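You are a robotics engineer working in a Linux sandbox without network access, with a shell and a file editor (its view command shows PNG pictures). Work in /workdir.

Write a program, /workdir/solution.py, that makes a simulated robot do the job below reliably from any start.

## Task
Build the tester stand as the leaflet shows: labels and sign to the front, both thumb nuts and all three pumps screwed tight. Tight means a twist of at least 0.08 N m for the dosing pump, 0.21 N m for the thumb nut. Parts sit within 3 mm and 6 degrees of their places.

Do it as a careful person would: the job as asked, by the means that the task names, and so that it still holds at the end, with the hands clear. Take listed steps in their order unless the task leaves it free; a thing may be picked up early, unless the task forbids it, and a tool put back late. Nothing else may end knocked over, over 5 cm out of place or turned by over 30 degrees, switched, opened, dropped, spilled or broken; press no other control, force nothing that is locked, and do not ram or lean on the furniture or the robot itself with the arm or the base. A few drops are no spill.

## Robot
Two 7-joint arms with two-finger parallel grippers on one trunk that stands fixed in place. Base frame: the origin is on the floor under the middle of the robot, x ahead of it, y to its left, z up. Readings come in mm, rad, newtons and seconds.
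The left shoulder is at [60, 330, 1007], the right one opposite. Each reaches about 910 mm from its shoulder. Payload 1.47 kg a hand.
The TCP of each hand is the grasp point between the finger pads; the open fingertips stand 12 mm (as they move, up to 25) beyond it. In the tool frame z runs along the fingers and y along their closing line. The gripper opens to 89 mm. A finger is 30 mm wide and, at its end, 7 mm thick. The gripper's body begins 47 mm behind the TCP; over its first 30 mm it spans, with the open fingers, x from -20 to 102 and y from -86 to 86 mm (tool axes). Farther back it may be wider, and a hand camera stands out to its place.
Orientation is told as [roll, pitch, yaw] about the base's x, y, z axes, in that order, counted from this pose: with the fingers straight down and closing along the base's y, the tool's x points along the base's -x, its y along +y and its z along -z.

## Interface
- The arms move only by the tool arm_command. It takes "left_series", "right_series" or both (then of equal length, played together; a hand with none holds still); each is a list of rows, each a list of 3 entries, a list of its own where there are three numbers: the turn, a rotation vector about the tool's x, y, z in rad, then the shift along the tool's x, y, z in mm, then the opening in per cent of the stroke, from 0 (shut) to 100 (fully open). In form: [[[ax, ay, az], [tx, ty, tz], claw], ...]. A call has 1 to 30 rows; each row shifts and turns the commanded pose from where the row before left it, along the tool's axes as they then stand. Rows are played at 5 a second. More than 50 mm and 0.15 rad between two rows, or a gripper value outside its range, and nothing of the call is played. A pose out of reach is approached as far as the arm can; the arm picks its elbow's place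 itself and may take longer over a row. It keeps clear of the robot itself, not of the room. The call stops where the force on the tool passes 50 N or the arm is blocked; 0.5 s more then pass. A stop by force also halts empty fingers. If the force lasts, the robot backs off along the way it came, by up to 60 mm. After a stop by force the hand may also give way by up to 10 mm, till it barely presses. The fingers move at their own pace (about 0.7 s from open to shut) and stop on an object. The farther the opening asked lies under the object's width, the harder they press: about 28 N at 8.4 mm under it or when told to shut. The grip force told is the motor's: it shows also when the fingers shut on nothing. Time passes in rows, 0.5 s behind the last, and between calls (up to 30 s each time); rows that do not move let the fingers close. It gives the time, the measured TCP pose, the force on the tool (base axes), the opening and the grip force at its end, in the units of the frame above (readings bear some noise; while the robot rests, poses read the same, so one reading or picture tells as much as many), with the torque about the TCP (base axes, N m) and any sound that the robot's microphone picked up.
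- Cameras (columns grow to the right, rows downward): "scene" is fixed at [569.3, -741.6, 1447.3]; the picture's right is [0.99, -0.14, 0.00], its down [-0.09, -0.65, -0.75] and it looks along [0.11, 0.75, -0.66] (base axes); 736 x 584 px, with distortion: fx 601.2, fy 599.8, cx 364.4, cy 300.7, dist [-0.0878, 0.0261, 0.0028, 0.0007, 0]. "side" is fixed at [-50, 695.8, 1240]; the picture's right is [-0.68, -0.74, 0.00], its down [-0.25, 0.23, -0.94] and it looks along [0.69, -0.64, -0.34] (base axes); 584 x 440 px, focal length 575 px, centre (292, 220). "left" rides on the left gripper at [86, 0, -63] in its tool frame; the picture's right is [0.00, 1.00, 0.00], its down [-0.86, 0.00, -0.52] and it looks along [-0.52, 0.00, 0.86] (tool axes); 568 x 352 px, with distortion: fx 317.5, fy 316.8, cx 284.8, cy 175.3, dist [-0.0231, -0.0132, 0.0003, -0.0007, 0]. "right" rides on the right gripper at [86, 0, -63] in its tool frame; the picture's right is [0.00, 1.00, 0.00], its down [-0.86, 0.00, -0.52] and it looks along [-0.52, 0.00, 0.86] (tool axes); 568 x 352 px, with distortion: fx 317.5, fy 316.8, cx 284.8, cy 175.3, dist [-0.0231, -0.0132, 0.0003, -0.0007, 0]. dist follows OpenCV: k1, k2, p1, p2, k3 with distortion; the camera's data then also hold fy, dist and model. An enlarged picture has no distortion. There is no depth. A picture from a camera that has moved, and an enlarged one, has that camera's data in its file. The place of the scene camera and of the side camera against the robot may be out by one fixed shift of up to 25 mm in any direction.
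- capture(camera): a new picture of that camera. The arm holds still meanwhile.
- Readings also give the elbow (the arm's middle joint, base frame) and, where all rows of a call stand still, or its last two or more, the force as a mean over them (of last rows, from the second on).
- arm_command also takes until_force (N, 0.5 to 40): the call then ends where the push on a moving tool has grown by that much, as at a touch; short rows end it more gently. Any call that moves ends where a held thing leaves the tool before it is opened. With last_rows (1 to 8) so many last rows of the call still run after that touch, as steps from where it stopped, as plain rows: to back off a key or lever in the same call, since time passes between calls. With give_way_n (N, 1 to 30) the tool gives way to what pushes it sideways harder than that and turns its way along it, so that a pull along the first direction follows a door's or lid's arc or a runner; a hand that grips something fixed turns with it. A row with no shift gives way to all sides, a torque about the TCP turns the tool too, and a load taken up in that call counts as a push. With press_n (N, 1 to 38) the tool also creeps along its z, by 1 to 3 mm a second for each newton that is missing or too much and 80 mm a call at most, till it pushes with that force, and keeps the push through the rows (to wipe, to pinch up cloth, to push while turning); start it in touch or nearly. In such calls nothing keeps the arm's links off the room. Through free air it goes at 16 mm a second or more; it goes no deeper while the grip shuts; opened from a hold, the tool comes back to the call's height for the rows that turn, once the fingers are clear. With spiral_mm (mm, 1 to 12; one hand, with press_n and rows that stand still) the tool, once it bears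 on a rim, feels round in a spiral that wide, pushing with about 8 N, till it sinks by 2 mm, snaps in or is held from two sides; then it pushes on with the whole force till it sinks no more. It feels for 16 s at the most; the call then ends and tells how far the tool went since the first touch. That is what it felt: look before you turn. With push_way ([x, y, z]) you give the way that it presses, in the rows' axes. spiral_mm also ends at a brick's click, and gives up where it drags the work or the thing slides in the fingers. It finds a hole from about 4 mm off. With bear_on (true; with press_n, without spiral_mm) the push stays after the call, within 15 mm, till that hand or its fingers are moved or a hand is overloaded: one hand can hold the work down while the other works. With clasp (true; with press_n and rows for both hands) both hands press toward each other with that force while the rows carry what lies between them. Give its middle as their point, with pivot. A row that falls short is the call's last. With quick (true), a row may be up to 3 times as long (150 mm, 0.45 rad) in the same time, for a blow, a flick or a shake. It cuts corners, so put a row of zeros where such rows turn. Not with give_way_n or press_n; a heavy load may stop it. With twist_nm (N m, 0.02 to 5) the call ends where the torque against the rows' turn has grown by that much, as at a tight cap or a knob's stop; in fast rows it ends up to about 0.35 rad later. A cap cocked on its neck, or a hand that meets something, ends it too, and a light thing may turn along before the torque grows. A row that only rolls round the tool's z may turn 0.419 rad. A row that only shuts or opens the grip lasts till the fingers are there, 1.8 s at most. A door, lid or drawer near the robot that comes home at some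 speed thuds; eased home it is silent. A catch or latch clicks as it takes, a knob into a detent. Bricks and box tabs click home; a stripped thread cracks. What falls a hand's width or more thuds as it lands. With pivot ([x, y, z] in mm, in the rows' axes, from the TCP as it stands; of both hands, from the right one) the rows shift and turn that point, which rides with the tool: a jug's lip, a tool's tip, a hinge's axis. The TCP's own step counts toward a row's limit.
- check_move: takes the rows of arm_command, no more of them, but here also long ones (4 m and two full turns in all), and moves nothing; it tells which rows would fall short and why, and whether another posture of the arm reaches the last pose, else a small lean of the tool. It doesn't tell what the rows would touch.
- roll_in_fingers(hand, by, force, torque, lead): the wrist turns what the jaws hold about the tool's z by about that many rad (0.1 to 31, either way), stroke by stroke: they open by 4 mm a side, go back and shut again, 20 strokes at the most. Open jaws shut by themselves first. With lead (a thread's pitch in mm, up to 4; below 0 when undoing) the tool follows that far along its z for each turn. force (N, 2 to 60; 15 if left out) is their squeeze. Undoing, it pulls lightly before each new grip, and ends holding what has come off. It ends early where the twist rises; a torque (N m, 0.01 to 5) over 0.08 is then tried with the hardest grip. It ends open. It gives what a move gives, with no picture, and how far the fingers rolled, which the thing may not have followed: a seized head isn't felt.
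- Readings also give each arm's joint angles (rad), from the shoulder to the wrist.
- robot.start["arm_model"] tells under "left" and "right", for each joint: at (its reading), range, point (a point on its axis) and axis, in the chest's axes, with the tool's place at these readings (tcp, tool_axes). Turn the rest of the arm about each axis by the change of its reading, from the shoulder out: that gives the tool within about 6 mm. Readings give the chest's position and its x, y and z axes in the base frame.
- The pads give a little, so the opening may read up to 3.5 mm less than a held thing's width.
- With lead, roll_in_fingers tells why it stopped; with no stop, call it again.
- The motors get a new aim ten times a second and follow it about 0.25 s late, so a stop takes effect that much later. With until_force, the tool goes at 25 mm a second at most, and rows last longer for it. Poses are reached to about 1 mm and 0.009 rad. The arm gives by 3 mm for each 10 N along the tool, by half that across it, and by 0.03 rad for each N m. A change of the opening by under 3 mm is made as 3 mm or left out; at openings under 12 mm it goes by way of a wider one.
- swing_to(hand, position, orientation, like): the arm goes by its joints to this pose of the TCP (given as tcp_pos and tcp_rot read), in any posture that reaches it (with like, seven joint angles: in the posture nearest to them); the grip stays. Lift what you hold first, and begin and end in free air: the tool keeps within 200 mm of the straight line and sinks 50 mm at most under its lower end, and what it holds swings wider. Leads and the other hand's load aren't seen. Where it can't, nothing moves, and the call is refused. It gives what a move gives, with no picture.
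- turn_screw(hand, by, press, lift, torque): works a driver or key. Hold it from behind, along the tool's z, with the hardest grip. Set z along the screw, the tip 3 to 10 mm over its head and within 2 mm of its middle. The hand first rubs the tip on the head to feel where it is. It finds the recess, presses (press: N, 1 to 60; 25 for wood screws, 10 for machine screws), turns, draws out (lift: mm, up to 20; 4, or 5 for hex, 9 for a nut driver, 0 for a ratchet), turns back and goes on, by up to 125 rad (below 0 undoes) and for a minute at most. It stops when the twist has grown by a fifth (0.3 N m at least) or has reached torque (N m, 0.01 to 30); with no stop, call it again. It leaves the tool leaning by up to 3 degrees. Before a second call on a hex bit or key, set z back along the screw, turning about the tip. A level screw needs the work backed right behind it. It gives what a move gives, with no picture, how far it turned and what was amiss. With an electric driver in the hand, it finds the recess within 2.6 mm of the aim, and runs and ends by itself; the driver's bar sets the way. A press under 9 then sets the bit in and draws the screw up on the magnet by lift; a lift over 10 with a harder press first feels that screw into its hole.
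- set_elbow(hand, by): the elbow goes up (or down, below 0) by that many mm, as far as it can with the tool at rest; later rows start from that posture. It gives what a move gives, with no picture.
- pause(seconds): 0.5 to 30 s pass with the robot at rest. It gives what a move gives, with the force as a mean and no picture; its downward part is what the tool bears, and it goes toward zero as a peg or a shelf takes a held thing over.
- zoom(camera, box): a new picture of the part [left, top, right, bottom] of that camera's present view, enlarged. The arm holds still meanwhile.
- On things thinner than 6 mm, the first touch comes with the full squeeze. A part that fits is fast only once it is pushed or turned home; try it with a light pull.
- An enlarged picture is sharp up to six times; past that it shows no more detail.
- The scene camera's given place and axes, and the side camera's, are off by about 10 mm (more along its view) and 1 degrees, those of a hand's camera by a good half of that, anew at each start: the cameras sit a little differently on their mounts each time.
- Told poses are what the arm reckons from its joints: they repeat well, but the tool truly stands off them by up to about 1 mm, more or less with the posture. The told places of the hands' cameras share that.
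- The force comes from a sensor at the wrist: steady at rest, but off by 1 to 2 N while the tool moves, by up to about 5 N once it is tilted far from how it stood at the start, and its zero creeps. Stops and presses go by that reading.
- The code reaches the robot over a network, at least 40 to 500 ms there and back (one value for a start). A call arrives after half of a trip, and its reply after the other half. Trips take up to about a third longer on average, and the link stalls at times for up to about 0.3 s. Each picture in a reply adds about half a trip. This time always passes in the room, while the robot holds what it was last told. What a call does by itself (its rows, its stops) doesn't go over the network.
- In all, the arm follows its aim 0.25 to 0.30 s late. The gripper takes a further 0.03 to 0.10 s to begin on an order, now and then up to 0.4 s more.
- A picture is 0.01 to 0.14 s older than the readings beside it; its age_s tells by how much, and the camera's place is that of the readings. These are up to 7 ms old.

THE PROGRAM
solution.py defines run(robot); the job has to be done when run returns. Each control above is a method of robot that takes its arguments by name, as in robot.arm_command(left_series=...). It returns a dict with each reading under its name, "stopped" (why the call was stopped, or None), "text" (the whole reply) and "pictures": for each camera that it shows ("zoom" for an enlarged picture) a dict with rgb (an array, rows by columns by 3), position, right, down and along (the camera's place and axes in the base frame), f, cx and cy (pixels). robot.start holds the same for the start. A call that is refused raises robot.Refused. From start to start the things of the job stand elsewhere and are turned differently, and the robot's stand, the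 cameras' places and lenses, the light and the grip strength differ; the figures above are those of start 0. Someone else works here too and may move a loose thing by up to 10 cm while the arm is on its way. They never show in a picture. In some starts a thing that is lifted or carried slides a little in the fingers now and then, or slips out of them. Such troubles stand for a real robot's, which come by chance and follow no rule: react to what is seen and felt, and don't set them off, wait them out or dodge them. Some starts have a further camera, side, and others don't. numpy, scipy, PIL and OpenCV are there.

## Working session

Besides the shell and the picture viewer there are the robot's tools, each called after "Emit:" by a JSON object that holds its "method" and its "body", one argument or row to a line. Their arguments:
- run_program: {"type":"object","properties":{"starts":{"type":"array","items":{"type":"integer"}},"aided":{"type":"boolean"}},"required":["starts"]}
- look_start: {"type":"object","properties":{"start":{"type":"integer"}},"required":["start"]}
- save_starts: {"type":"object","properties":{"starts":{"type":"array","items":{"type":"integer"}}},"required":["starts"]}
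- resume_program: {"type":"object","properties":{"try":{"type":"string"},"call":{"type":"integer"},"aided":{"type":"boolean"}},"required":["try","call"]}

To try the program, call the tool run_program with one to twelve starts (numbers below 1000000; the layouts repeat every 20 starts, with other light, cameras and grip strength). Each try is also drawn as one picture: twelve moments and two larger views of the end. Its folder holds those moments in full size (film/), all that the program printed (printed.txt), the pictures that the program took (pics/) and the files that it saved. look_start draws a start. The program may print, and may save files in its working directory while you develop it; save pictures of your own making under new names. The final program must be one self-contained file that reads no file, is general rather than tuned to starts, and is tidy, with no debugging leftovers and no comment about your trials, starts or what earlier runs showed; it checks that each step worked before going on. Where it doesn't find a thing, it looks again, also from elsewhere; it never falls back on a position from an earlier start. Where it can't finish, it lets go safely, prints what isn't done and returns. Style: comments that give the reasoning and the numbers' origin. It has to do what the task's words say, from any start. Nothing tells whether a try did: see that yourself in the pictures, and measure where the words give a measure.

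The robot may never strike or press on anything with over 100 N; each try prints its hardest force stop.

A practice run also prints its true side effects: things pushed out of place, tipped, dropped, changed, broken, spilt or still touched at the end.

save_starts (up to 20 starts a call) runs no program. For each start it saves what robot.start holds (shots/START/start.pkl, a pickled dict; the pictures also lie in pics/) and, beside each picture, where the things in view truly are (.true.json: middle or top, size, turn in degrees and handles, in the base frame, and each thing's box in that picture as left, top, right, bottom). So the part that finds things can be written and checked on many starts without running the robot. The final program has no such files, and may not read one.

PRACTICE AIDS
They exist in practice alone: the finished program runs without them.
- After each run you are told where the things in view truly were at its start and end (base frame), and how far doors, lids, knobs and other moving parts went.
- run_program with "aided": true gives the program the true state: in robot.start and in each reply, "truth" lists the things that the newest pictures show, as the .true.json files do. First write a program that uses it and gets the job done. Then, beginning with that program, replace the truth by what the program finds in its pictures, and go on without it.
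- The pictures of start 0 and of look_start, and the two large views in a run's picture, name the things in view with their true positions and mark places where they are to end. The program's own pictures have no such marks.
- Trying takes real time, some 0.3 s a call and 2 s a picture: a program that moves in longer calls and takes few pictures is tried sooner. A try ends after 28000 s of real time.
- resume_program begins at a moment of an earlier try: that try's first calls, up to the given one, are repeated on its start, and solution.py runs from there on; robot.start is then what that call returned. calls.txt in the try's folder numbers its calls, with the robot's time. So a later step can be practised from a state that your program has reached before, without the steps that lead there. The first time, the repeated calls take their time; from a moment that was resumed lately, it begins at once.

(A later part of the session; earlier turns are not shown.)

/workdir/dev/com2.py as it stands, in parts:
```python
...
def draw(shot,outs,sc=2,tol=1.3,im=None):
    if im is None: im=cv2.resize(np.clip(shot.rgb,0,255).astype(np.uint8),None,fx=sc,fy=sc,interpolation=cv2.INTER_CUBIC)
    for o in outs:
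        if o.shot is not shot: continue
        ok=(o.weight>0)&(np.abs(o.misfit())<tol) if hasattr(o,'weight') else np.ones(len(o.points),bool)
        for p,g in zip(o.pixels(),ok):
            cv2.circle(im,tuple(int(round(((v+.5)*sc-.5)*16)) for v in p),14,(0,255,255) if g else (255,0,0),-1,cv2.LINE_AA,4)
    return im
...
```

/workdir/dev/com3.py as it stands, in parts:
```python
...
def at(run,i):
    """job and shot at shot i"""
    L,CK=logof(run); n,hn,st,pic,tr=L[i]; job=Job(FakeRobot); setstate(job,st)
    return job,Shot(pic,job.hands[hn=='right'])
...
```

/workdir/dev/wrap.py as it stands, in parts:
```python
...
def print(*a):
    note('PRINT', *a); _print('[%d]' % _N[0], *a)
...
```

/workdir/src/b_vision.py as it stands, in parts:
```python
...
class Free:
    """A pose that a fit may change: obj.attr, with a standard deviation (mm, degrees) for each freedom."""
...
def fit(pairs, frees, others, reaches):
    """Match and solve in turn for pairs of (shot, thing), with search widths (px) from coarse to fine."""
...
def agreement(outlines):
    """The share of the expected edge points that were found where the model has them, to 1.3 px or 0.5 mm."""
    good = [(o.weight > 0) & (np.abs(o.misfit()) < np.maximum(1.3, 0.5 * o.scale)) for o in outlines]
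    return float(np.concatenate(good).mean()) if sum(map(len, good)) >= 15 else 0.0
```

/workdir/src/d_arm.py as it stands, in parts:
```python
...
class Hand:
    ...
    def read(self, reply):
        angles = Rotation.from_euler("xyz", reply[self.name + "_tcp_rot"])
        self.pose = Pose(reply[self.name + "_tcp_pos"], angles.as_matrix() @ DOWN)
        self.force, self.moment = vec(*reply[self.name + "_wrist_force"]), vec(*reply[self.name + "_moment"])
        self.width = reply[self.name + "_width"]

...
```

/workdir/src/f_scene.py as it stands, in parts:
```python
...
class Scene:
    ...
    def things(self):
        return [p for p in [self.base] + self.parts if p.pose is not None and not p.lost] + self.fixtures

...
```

View /workdir/pics/m.png

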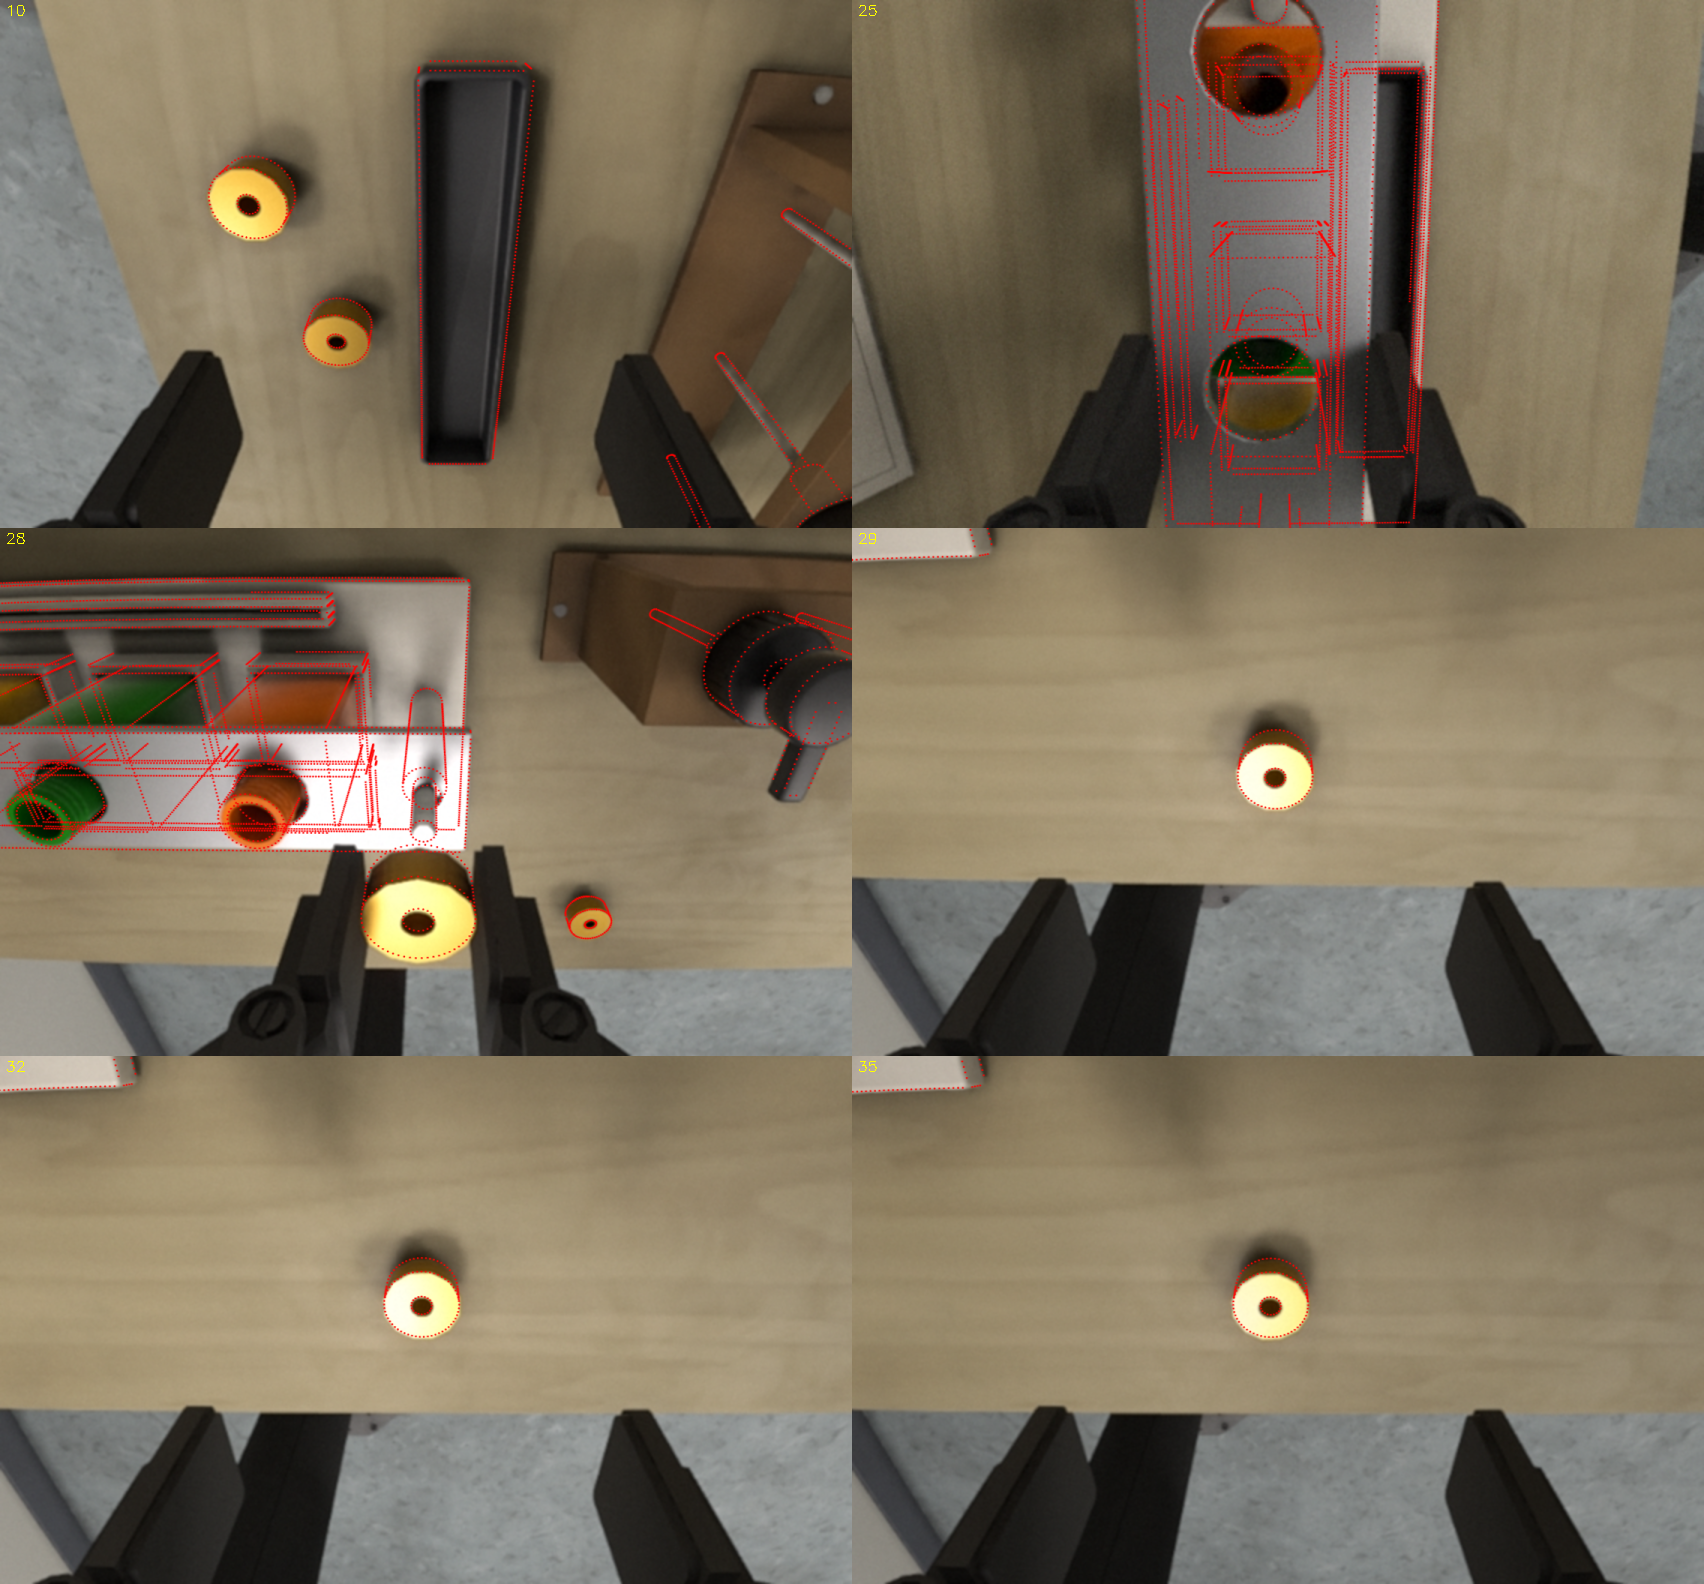

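```bash
cd /workdir && python3 -c "
exec(open('dev/com3.py').read())
j,s=at('025_start0',10)
o=fit([(s,j.tray)],[Free(j.tray,'pose',(3,3,0,0,0,4))],j.things(),(7,4,2,2)); print(agreement(o),j.tray.pose)
a=draw(s,o,4)[120:1300,1000:1560]
j,s=at('025_start0',16); b=j.bottles['green']
o=fit([(s,b)],[Free(b,'pose',(3,3,0,0,0,4))],j.things(),(7,4,2,2)); print(agreement(o),b.pose)
c=draw(s,o,4)[120:1300,700:1560]
cv2.imwrite('pics/m.png',np.hstack([a,c])[:,:,::-1])
"
```

```text
0.5666666666666667 (640.1, -282.1, 739.2; yaw 2.7, tilt 0.0)
0.7628865979381443 (566.2, 406.2, 739.2; yaw -12.4, tilt 0.0)
```

View /workdir/pics/m.png

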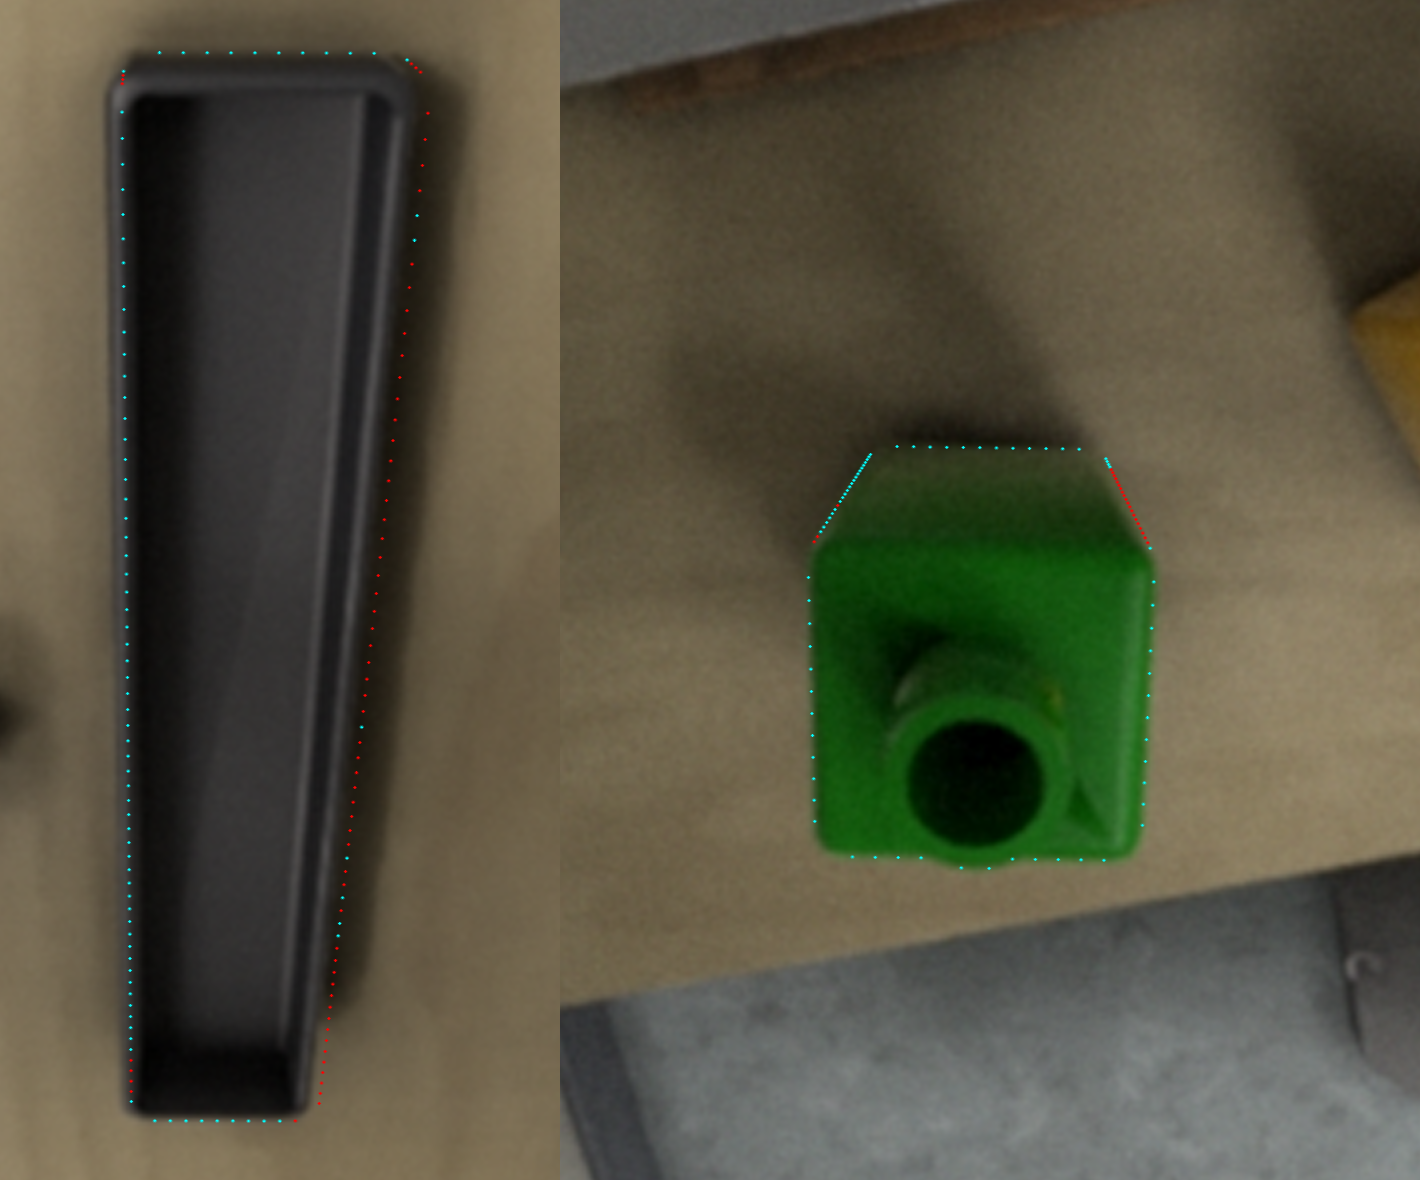

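```bash
cd /workdir && wc -l src/*.py dev/*.py && cat src/a_geom.py src/b_vision.py
```

```text
    86 src/a_geom.py
   370 src/b_vision.py
   186 src/c_parts.py
   173 src/d_arm.py
   175 src/e_find.py
   210 src/f_scene.py
   261 src/g_job.py
    49 dev/com2.py
    32 dev/com3.py
    78 dev/common.py
     8 dev/e1.py
    11 dev/e10.py
    17 dev/e11.py
    21 dev/e12.py
    29 dev/e13.py
    37 dev/e14.py
    15 dev/e15.py
    16 dev/e16.py
     8 dev/e17.py
    17 dev/e18.py
    22 dev/e2.py
    29 dev/e3.py
    23 dev/e4.py
    33 dev/e5.py
    33 dev/e6.py
    29 dev/e7.py
    22 dev/e8.py
    13 dev/e9.py
     8 dev/ed.py
    22 dev/g1.py
    35 dev/g10.py
     9 dev/g2.py
    28 dev/g3.py
    25 dev/g4.py
    28 dev/g5.py
     6 dev/g6.py
    18 dev/g7.py
    23 dev/g8.py
     5 dev/g9.py
    31 dev/kin.py
    59 dev/lib0.py
    73 dev/lib1.py
    56 dev/models0.py
    16 dev/mont.py
     8 dev/showlog.py
     8 dev/t1.py
    12 dev/util.py
    12 dev/v0.py
    14 dev/v1.py
    20 dev/v2.py
    68 dev/wrap.py
  2587 total
import functools
import math

import cv2
import numpy as np
from scipy.spatial.transform import Rotation

EX, EY, EZ = np.eye(3)
DOWN = np.diag([-1.0, 1.0, -1.0])      # tool axes at roll = pitch = yaw = 0


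def vec(*a):
    return np.array(a, float)


def unit(v):
    return v / (np.linalg.norm(v, axis=-1, keepdims=True) + 1e-12)


def turn(rotvec):
    return Rotation.from_rotvec(rotvec).as_matrix()


def turn_of(R):
    return Rotation.from_matrix(R).as_rotvec()


def rz(deg):
    return turn(EZ * math.radians(deg))


def ry(deg):
    return turn(EY * math.radians(deg))


def wrap(deg, period=360.0):
    return (deg + period / 2) % period - period / 2


class Pose:
    """A rigid frame: place p (mm) and axes R (columns)."""

    def __init__(self, p=(0, 0, 0), R=None):
        self.p = np.array(p, float)
        self.R = np.eye(3) if R is None else np.array(R, float)

    def __matmul__(self, other):
        return Pose(self.R @ other.p + self.p, self.R @ other.R)

    def __call__(self, points):
        return np.asarray(points, float) @ self.R.T + self.p

    def __repr__(self):
        return "(%.1f, %.1f, %.1f; yaw %.1f, tilt %.1f)" % (*self.p, self.yaw, self.tilt)

    @property
    def inv(self):
        return Pose(-self.R.T @ self.p, self.R.T)

    @property
    def yaw(self):
        return math.degrees(math.atan2(-self.R[0, 1], self.R[1, 1]))

    @property
    def tilt(self):
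        return math.degrees(math.acos(min(1.0, abs(self.R[2, 2]))))

    def shifted(self, d):
        return Pose(self.p + d, self.R)

    def up(self, h):
        return self.shifted(EZ * h)

    def nudged(self, d):
        """Shifted by d[:3] and turned about its own origin by d[3:], both in the parent's axes."""
        return Pose(self.p + d[:3], turn(d[3:]) @ self.R)


def angle_between(a, b):
    """The turn from one pose to another, in degrees."""
    return math.degrees(np.linalg.norm(turn_of(a.R.T @ b.R)))


def hand_axes(yaw, lean=0.0):
    """Tool axes for a yaw and a lean about the closing line; a positive lean lowers the camera's side."""
    return rz(yaw) @ ry(-lean) @ DOWN


# --------------------------------------------------------------------------------------------
# Pictures and solids
# --------------------------------------------------------------------------------------------

class Shot:
    """One picture of a hand camera, with the tool's pose and the opening when it was taken."""

    def __init__(self, picture, hand):
        self.hand, self.tool, self.width = hand, hand.pose, hand.width
        self.rgb = picture["rgb"].astype(np.float32)
        self.size = vec(self.rgb.shape[1], self.rgb.shape[0])
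        self.focal = vec(picture["f"], picture.get("fy", picture["f"]))
        self.centre = vec(picture["cx"], picture["cy"])
        self.dist = np.array(picture.get("dist", np.zeros(5)), float)

    @property
    def camera(self):
        return self.tool @ self.hand.mount

    def pixels(self, points):
        """Pixels of points given in the camera's frame."""
        k1, k2, p1, p2, k3 = self.dist
        depth = np.maximum(points[..., 2], 1.0)
        x, y = points[..., 0] / depth, points[..., 1] / depth
        r2 = np.minimum(x * x + y * y, 1.5)      # the lens polynomial folds over far outside the picture
        k = 1 + r2 * (k1 + r2 * (k2 + r2 * k3))
        bent = [x * k + 2 * p1 * x * y + p2 * (r2 + 2 * x * x), y * k + p1 * (r2 + 2 * y * y) + 2 * p2 * x * y]
        return np.stack(bent, -1) * self.focal + self.centre

    def project(self, points):
        return self.pixels(self.camera.inv(points))

    def within(self, uv, margin=2):
        return ((uv >= margin) & (uv <= self.size - 1 - margin)).all(-1)

    def rays(self, uv):
        """Unit directions (base frame) through pixels."""
        uv = np.asarray(uv, float)
        ray = np.concatenate([(uv - self.centre) / self.focal, np.ones(uv.shape[:-1] + (1,))], -1)
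        for _ in range(3):
            ray[..., :2] += (uv - self.pixels(ray)) / self.focal
        return unit(ray @ self.camera.R.T)

    def on_level(self, uv, z):
        """Where the rays through pixels meet the height z."""
        ray, eye = self.rays(uv), self.camera.p
        return eye + ray * ((z - eye[2]) / np.minimum(ray[..., 2:], -1e-3))


def sample(image, uv):
    """Bilinear values of an image at an array of pixels of any shape."""
    flat = uv.reshape(-1, 2).astype(np.float32)
    padded = np.zeros((-(-max(len(flat), 1) // 1000) * 1000, 2), np.float32)
    padded[:len(flat)] = flat
    out = cv2.remap(image, padded.reshape(-1, 1000, 2), None, cv2.INTER_LINEAR, borderMode=cv2.BORDER_REPLICATE)
    return out.reshape((-1,) + image.shape[2:])[:len(flat)].reshape(uv.shape[:-1] + image.shape[2:])


class Box:
    """A block along its model's axes. `own` is 1 where it has the model's colour, 0 for a label."""

    def __init__(self, xs, ys, zs, rounding=0.0, own=1, drawn=True):
        self.lo, self.hi = np.sort(np.array([xs, ys, zs], float), axis=1).T
        self.rounding, self.own, self.drawn = rounding, own, drawn

    def hit(self, eye, rays):
        """Distance along each ray (inf for a miss), and the upward part of the face that it meets."""
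        rays = np.where(np.abs(rays) < 1e-9, 1e-9, rays)
        a, b = (self.lo - eye) / rays, (self.hi - eye) / rays
        near = np.minimum(a, b)
        t = near.max(1)
        met = (t < np.maximum(a, b).min(1)) & (t > 0)
        return np.where(met, t, np.inf), (near.argmax(1) == 2) * -np.sign(rays[:, 2])

    def distance(self, points):
        d = np.maximum(self.lo - points, points - self.hi)
        return np.linalg.norm(np.maximum(d, 0), axis=-1) + np.minimum(d.max(-1), 0)

    def edges(self, eye, step):
        """Points on the sharp edges, their tangents, and where the rounded edges appear from the eye."""
        out, r = [], self.rounding
        for along in range(3):
            i, j = (along + 1) % 3, (along + 2) % 3
            length = self.hi[along] - self.lo[along] - 2 * r - 2
            if length < 1:
                continue
            n = max(1, round(length / step))
            for si in (-1, 1):
                for sj in (-1, 1):
                    p = np.zeros((n, 3))
                    p[:, along] = self.lo[along] + r + 1 + (np.arange(n) + 0.5) / n * length
                    p[:, i], p[:, j] = (self.hi if si > 0 else self.lo)[i], (self.hi if sj > 0 else self.lo)[j]
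                    faces = int(si * (eye[i] - p[0, i]) > 0) + int(sj * (eye[j] - p[0, j]) > 0)
                    if faces == 0:
                        continue
                    tangent, corner = np.eye(3)[along], si * np.eye(3)[i] + sj * np.eye(3)[j]
                    way = unit(corner if faces == 2 else np.cross(tangent, eye - p[0]))
                    out.append((p, np.tile(tangent, (n, 1)), p + r * (way * np.sign(way @ corner) - corner)))
        return out


class Rod:
    """A cylinder along its model's z. A hole or a mouth is a very flat one with own = 0."""

    def __init__(self, x, y, radius, zs, rounding=0.0, own=1, drawn=True):
        self.mid, self.radius, self.zs = vec(x, y, 0), radius, zs
        self.lo, self.hi = vec(x - radius, y - radius, zs[0]), vec(x + radius, y + radius, zs[1])
        self.rounding, self.own, self.drawn = rounding, own, drawn

    def hit(self, eye, rays):
        o, flat = (eye - self.mid)[:2], rays[:, :2]
        a, b = (flat * flat).sum(1) + 1e-12, flat @ o
        square = b * b - a * (o @ o - self.radius ** 2)
        root = np.sqrt(np.maximum(square, 0))
        rise = np.where(np.abs(rays[:, 2]) < 1e-9, 1e-9, rays[:, 2])
        za, zb = (self.zs[0] - eye[2]) / rise, (self.zs[1] - eye[2]) / rise
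        side, cap = (-b - root) / a, np.minimum(za, zb)
        t = np.maximum(side, cap)
        met = (square > 0) & (t < np.minimum((root - b) / a, np.maximum(za, zb))) & (t > 0)
        return np.where(met, t, np.inf), (cap > side) * -np.sign(rise)

    def distance(self, points):
        d = np.stack([np.linalg.norm((points - self.mid)[..., :2], axis=-1) - self.radius,
                      np.maximum(self.zs[0] - points[..., 2], points[..., 2] - self.zs[1])], -1)
        return np.linalg.norm(np.maximum(d, 0), axis=-1) + np.minimum(d.max(-1), 0)

    def edges(self, eye, step):
        out, r = [], self.rounding
        angles = np.linspace(0, 2 * np.pi, max(20, int(2 * np.pi * self.radius / step)), endpoint=False)
        radial = np.stack([np.cos(angles), np.sin(angles), 0 * angles], 1)
        tangent = np.cross(EZ, radial)
        height = self.zs[1] - self.zs[0]
        for z, sign in ((self.zs[1], 1), (self.zs[0], -1))[:2 if height > 1 else 1]:
            p = self.mid + radial * self.radius + EZ * z
            corner = radial + sign * EZ
            both = (((eye - p) * radial).sum(1) > 0) & (sign * (eye[2] - z) > 0)
            way = unit(np.where(both[:, None], corner, np.cross(tangent, eye - p)))
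            out.append((p, tangent, p + r * (way * np.sign((way * corner).sum(1))[:, None] - corner)))
        o = (eye - self.mid)[:2]
        if np.linalg.norm(o) > self.radius + 1 and height > 2 * r + 3:
            n = max(2, round(height / step))
            zs = self.zs[0] + r + 1 + (np.arange(n) + 0.5) / n * (height - 2 * r - 2)
            for sign in (-1, 1):
                a = math.atan2(o[1], o[0]) + sign * math.acos(self.radius / np.linalg.norm(o))
                p = self.mid + self.radius * vec(math.cos(a), math.sin(a), 0) + zs[:, None] * EZ
                out.append((p, np.tile(EZ, (n, 1)), p))
        return out


class Thing:
    """A model (solids, and a tone that is high on its colour) at a pose.

    The pose is in the robot's frame, or in that of its `holder`: a hand, or the stand's base. With
    `creases` the edges between its own faces count too: light comes from above, so tops are brighter.
    """

    def __init__(self, name, solids, tone=None, pose=None, step=3.0, creases=False, holder=None):
        self.name, self.solids, self.tone, self.pose = name, solids, tone, pose
        self.step, self.creases, self.holder = step, creases, holder
        self.lo = np.min([s.lo for s in solids], 0)
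        self.hi = np.max([s.hi for s in solids], 0)

    def place(self, shot=None):
        """The pose in the robot's frame, now or when the shot was taken."""
        if self.holder is None:
            return self.pose
        return (shot.tool if shot is not None and shot.hand is self.holder else self.holder.pose) @ self.pose

    def hit(self, eye, rays):
        """Distance, upward part and `own` of what rays in the model's frame meet first."""
        t, up, own = np.full(len(rays), np.inf), np.zeros(len(rays)), np.zeros(len(rays))
        for solid in self.solids:
            ts, ups = solid.hit(eye, rays)
            nearer = ts < t
            t[nearer], up[nearer], own[nearer] = ts[nearer], ups[nearer], solid.own
        return t, up, own

    def distance(self, points):
        local = self.place().inv(points)
        return np.min([s.distance(local) for s in self.solids], 0)


def hidden(shot, points, others):
    """Which points (base frame) lie behind one of the other things in this shot."""
    out = np.zeros(len(points), bool)
    for other in others:
        back = other.place(shot).inv
        eye = back(shot.camera.p)
        way = back(points) - eye
        near = np.isfinite(Box(*zip(other.lo, other.hi)).hit(eye, unit(way))[0]) | \
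            ((eye > other.lo) & (eye < other.hi)).all()
        if near.any():
            out[near] |= other.hit(eye, unit(way[near]))[0] < np.linalg.norm(way[near], axis=1) - 1.0
    return out


# --------------------------------------------------------------------------------------------
# Fitting models to the edges in pictures
# --------------------------------------------------------------------------------------------

def brightness(rgb):
    return rgb.mean(-1)


class Outline:
    """The edges that a thing should show in a shot: model points, and image normals to the duller side."""

    def __init__(self, shot, thing, others, creases=True):
        self.shot, self.thing = shot, thing
        place = thing.place(shot)
        eye = place.inv(shot.camera.p)
        pieces = [e for s in thing.solids if s.drawn for e in s.edges(eye, thing.step)]
        sharp, tangent, points = (np.concatenate(a) for a in zip(*pieces))
        reach = np.linalg.norm(sharp - eye, axis=1)
        across = unit(np.cross(tangent, sharp - eye))
        # Two rays, a hair to either side of each edge, tell whether it shows and which side is which.
        (ta, upa, owna), (tb, upb, ownb) = (thing.hit(eye, unit(sharp + s * 0.15 * across - eye)) for s in (1, -1))
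        shows = np.abs(np.minimum(ta, tb) - reach) < 2.0
        side = owna - ownb
        self.crease = side == 0
        if creases and thing.creases:
            higher = np.where(np.isfinite(ta + tb) & (upa > 0), np.clip(np.minimum(tb, 1e6) - np.minimum(ta, 1e6), -9, 9), 0)
            side = np.where(self.crease, np.where(upa != upb, np.sign(upa - upb), np.fix(higher / 4)), side)
        across = across * -np.sign(side)[:, None]
        uv = shot.project(place(points))
        along = shot.project(place(points + 0.5 * tangent)) - uv
        normal = unit(along[:, ::-1] * vec(1, -1))
        normal *= np.sign(((shot.project(place(points + across)) - uv) * normal).sum(1))[:, None]
        keep = shows & (side != 0) & shot.within(uv, 4) & (shot.camera.inv(place(points))[:, 2] > 25)
        for s in (-1.5, 1.5):
            if keep.any():
                keep[keep] = ~hidden(shot, place(points[keep] + s * across[keep] + unit(eye - points[keep]) * 2), others)
        self.points, self.normal, self.crease = points[keep], normal[keep], self.crease[keep]
        self.scale = shot.focal[0] / reach[keep]        # px to a mm

    def pixels(self):
        return self.shot.project(self.thing.place(self.shot)(self.points))

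    def slopes(self, uv, reach):
        """Offsets (px) along each normal, and how steeply the colour changes there in the expected way."""
        offsets = np.arange(-reach - 2.5, reach + 2.6, 0.5)
        lines = uv[:, None] + offsets[:, None] * self.normal[:, None]
        sideways = (self.normal[:, ::-1] * vec(1, -1))[:, None]
        colour = sum(sample(self.shot.rgb, lines + s * sideways) for s in (-1.2, 0, 1.2)) / 3
        tone = np.where(self.crease[:, None], brightness(colour), self.thing.tone(colour))

        def slope(a):
            return (a[:, :-4] + a[:, 1:-3] - a[:, 3:-1] - a[:, 4:]) / 3

        return offsets[2:-2], np.linalg.norm(slope(colour), axis=-1) * (slope(tone) > 0)

    def match(self, reach):
        """Find each edge in the picture within `reach` px; strong and near ones are preferred."""
        uv = self.pixels()
        offsets, slope = self.slopes(uv, reach)
        left, mid, right = slope[:, :-2], slope[:, 1:-1], slope[:, 2:]
        peak = (mid >= left) & (mid > right) & (mid > 3.0)        # 3 grey levels a pixel is above the grain
        score = peak * np.minimum(mid, 40) * np.exp(-0.7 * (offsets[1:-1] / reach) ** 2)
        rows, best = np.arange(len(uv)), score.argmax(1)
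        a, b, c = left[rows, best], mid[rows, best], right[rows, best]
        shift = offsets[1:-1][best] + 0.25 * (a - c) / np.minimum(a - 2 * b + c, -1e-6)
        self.weight = (score[rows, best] > 0) * np.minimum(b / 12, 1.0)
        self.found = uv + self.normal * np.where(self.weight > 0, shift, 0)[:, None]

    def misfit(self):
        return ((self.pixels() - self.found) * self.normal).sum(1)


def fingers(shot):
    """The jaws as they stood in a shot."""
    return Thing("fingers", finger_solids(shot.width), dark, Pose(), 2.0, holder=shot.hand)


class Free:
    """A pose that a fit may change: obj.attr, with a standard deviation (mm, degrees) for each freedom."""

    def __init__(self, obj, attr, spread):
        self.obj, self.attr, self.first = obj, attr, getattr(obj, attr)
        self.spread = np.r_[spread[:3], np.radians(spread[3:])]
        self.axes = np.flatnonzero(self.spread)
        self.values = np.zeros(len(self.axes))

    def set(self, values):
        self.values, d = values, np.zeros(6)
        d[self.axes] = values * self.spread[self.axes]
        setattr(self.obj, self.attr, self.first.nudged(d))


def solve(outlines, frees, cuts):
    """Gauss-Newton steps that move the free poses onto matched edges; misfits over `cut` px are ignored."""
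    def misfits():
        return np.concatenate([o.misfit() for o in outlines])

    trust = np.concatenate([o.weight for o in outlines])
    for cut in cuts:
        error, columns = misfits(), []
        for free in frees:
            values = free.values
            for probe in np.eye(len(values)) * 0.01:
                free.set(values + probe)
                columns.append((misfits() - error) / 0.01)
            free.set(values)
        jacobian, x = np.array(columns).T, np.concatenate([f.values for f in frees])
        # Neighbouring edge points err alike, so each counts as if it were good to 1.5 px only.
        weight = trust * np.clip(1 - (error / cut) ** 2, 0, 1) ** 2 / 1.5 ** 2
        x = x - np.linalg.solve(jacobian.T @ (jacobian * weight[:, None]) + np.eye(len(x)),
                                jacobian.T @ (weight * error) + x)
        for free, values in zip(frees, np.split(x, np.cumsum([len(f.axes) for f in frees]))):
            free.set(values)


def outlines_of(pairs, others, creases=True):
    out = []
    for shot, thing in pairs:
        around = [o for o in others if o is not thing] + ([] if thing.name == "fingers" else [fingers(shot)])
        out.append(Outline(shot, thing, around, creases))
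    return [o for o in out if len(o.points)]


def fit(pairs, frees, others, reaches):
    """Match and solve in turn for pairs of (shot, thing), with search widths (px) from coarse to fine."""
    outlines = []
    for reach in reaches:
        outlines = outlines_of(pairs, others, creases=reach <= 3)
        if not outlines:
            break
        for outline in outlines:
            outline.match(reach)
        solve(outlines, frees, [1.6 * reach, 0.8 * reach])
    return outlines


def grid(*spans):
    """All combinations of (half width, step) ranges, as rows."""
    axes = [np.arange(-round(half / step), round(half / step) + 1) * step for half, step in spans]
    return np.stack(np.meshgrid(*axes, indexing="ij"), -1).reshape(-1, len(spans))


def search(shots, thing, poses, shifts, others, blur=1.3):
    """Put the thing at the best of all poses x shifts, judged by the edges that it would have there.

    The pictures are blurred by about half a step of the shifts, so that no edge falls between two.
    """
    best, best_pose = -1.0, poses[0]
    slopes = {}
    for shot in shots:
        smooth = cv2.GaussianBlur(shot.rgb, (0, 0), blur)
        layers = np.dstack([smooth, thing.tone(smooth)]).astype(np.float32) * blur
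        slopes[shot] = np.gradient(layers, axis=1), np.gradient(layers, axis=0)
    for pose in poses:
        thing.pose, total, count = pose, np.zeros(len(shifts)), 10
        for o in outlines_of([(s, thing) for s in shots], others, creases=False):
            pick = slice(None, None, len(o.points) // 150 + 1)
            place, normal = thing.place(o.shot), o.normal[pick]
            uv = o.shot.project(place(o.points[pick]) + (shifts @ (place.R @ pose.R.T).T)[:, None])
            slope = sum(sample(slopes[o.shot][k], uv) * normal[:, k, None] for k in (0, 1))
            strength = np.minimum(np.linalg.norm(slope[..., :3], axis=-1) / 16, 1) * (slope[..., 3] < 0)
            total, count = total + (strength * o.shot.within(uv)).sum(1), count + len(normal)
        if total.max() / count > best:
            best, best_pose = total.max() / count, pose.shifted(shifts[total.argmax()])
    thing.pose = best_pose
    return best


def agreement(outlines):
    """The share of the expected edge points that were found where the model has them, to 1.3 px or 0.5 mm."""
    good = [(o.weight > 0) & (np.abs(o.misfit()) < np.maximum(1.3, 0.5 * o.scale)) for o in outlines]
    return float(np.concatenate(good).mean()) if sum(map(len, good)) >= 15 else 0.0
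```

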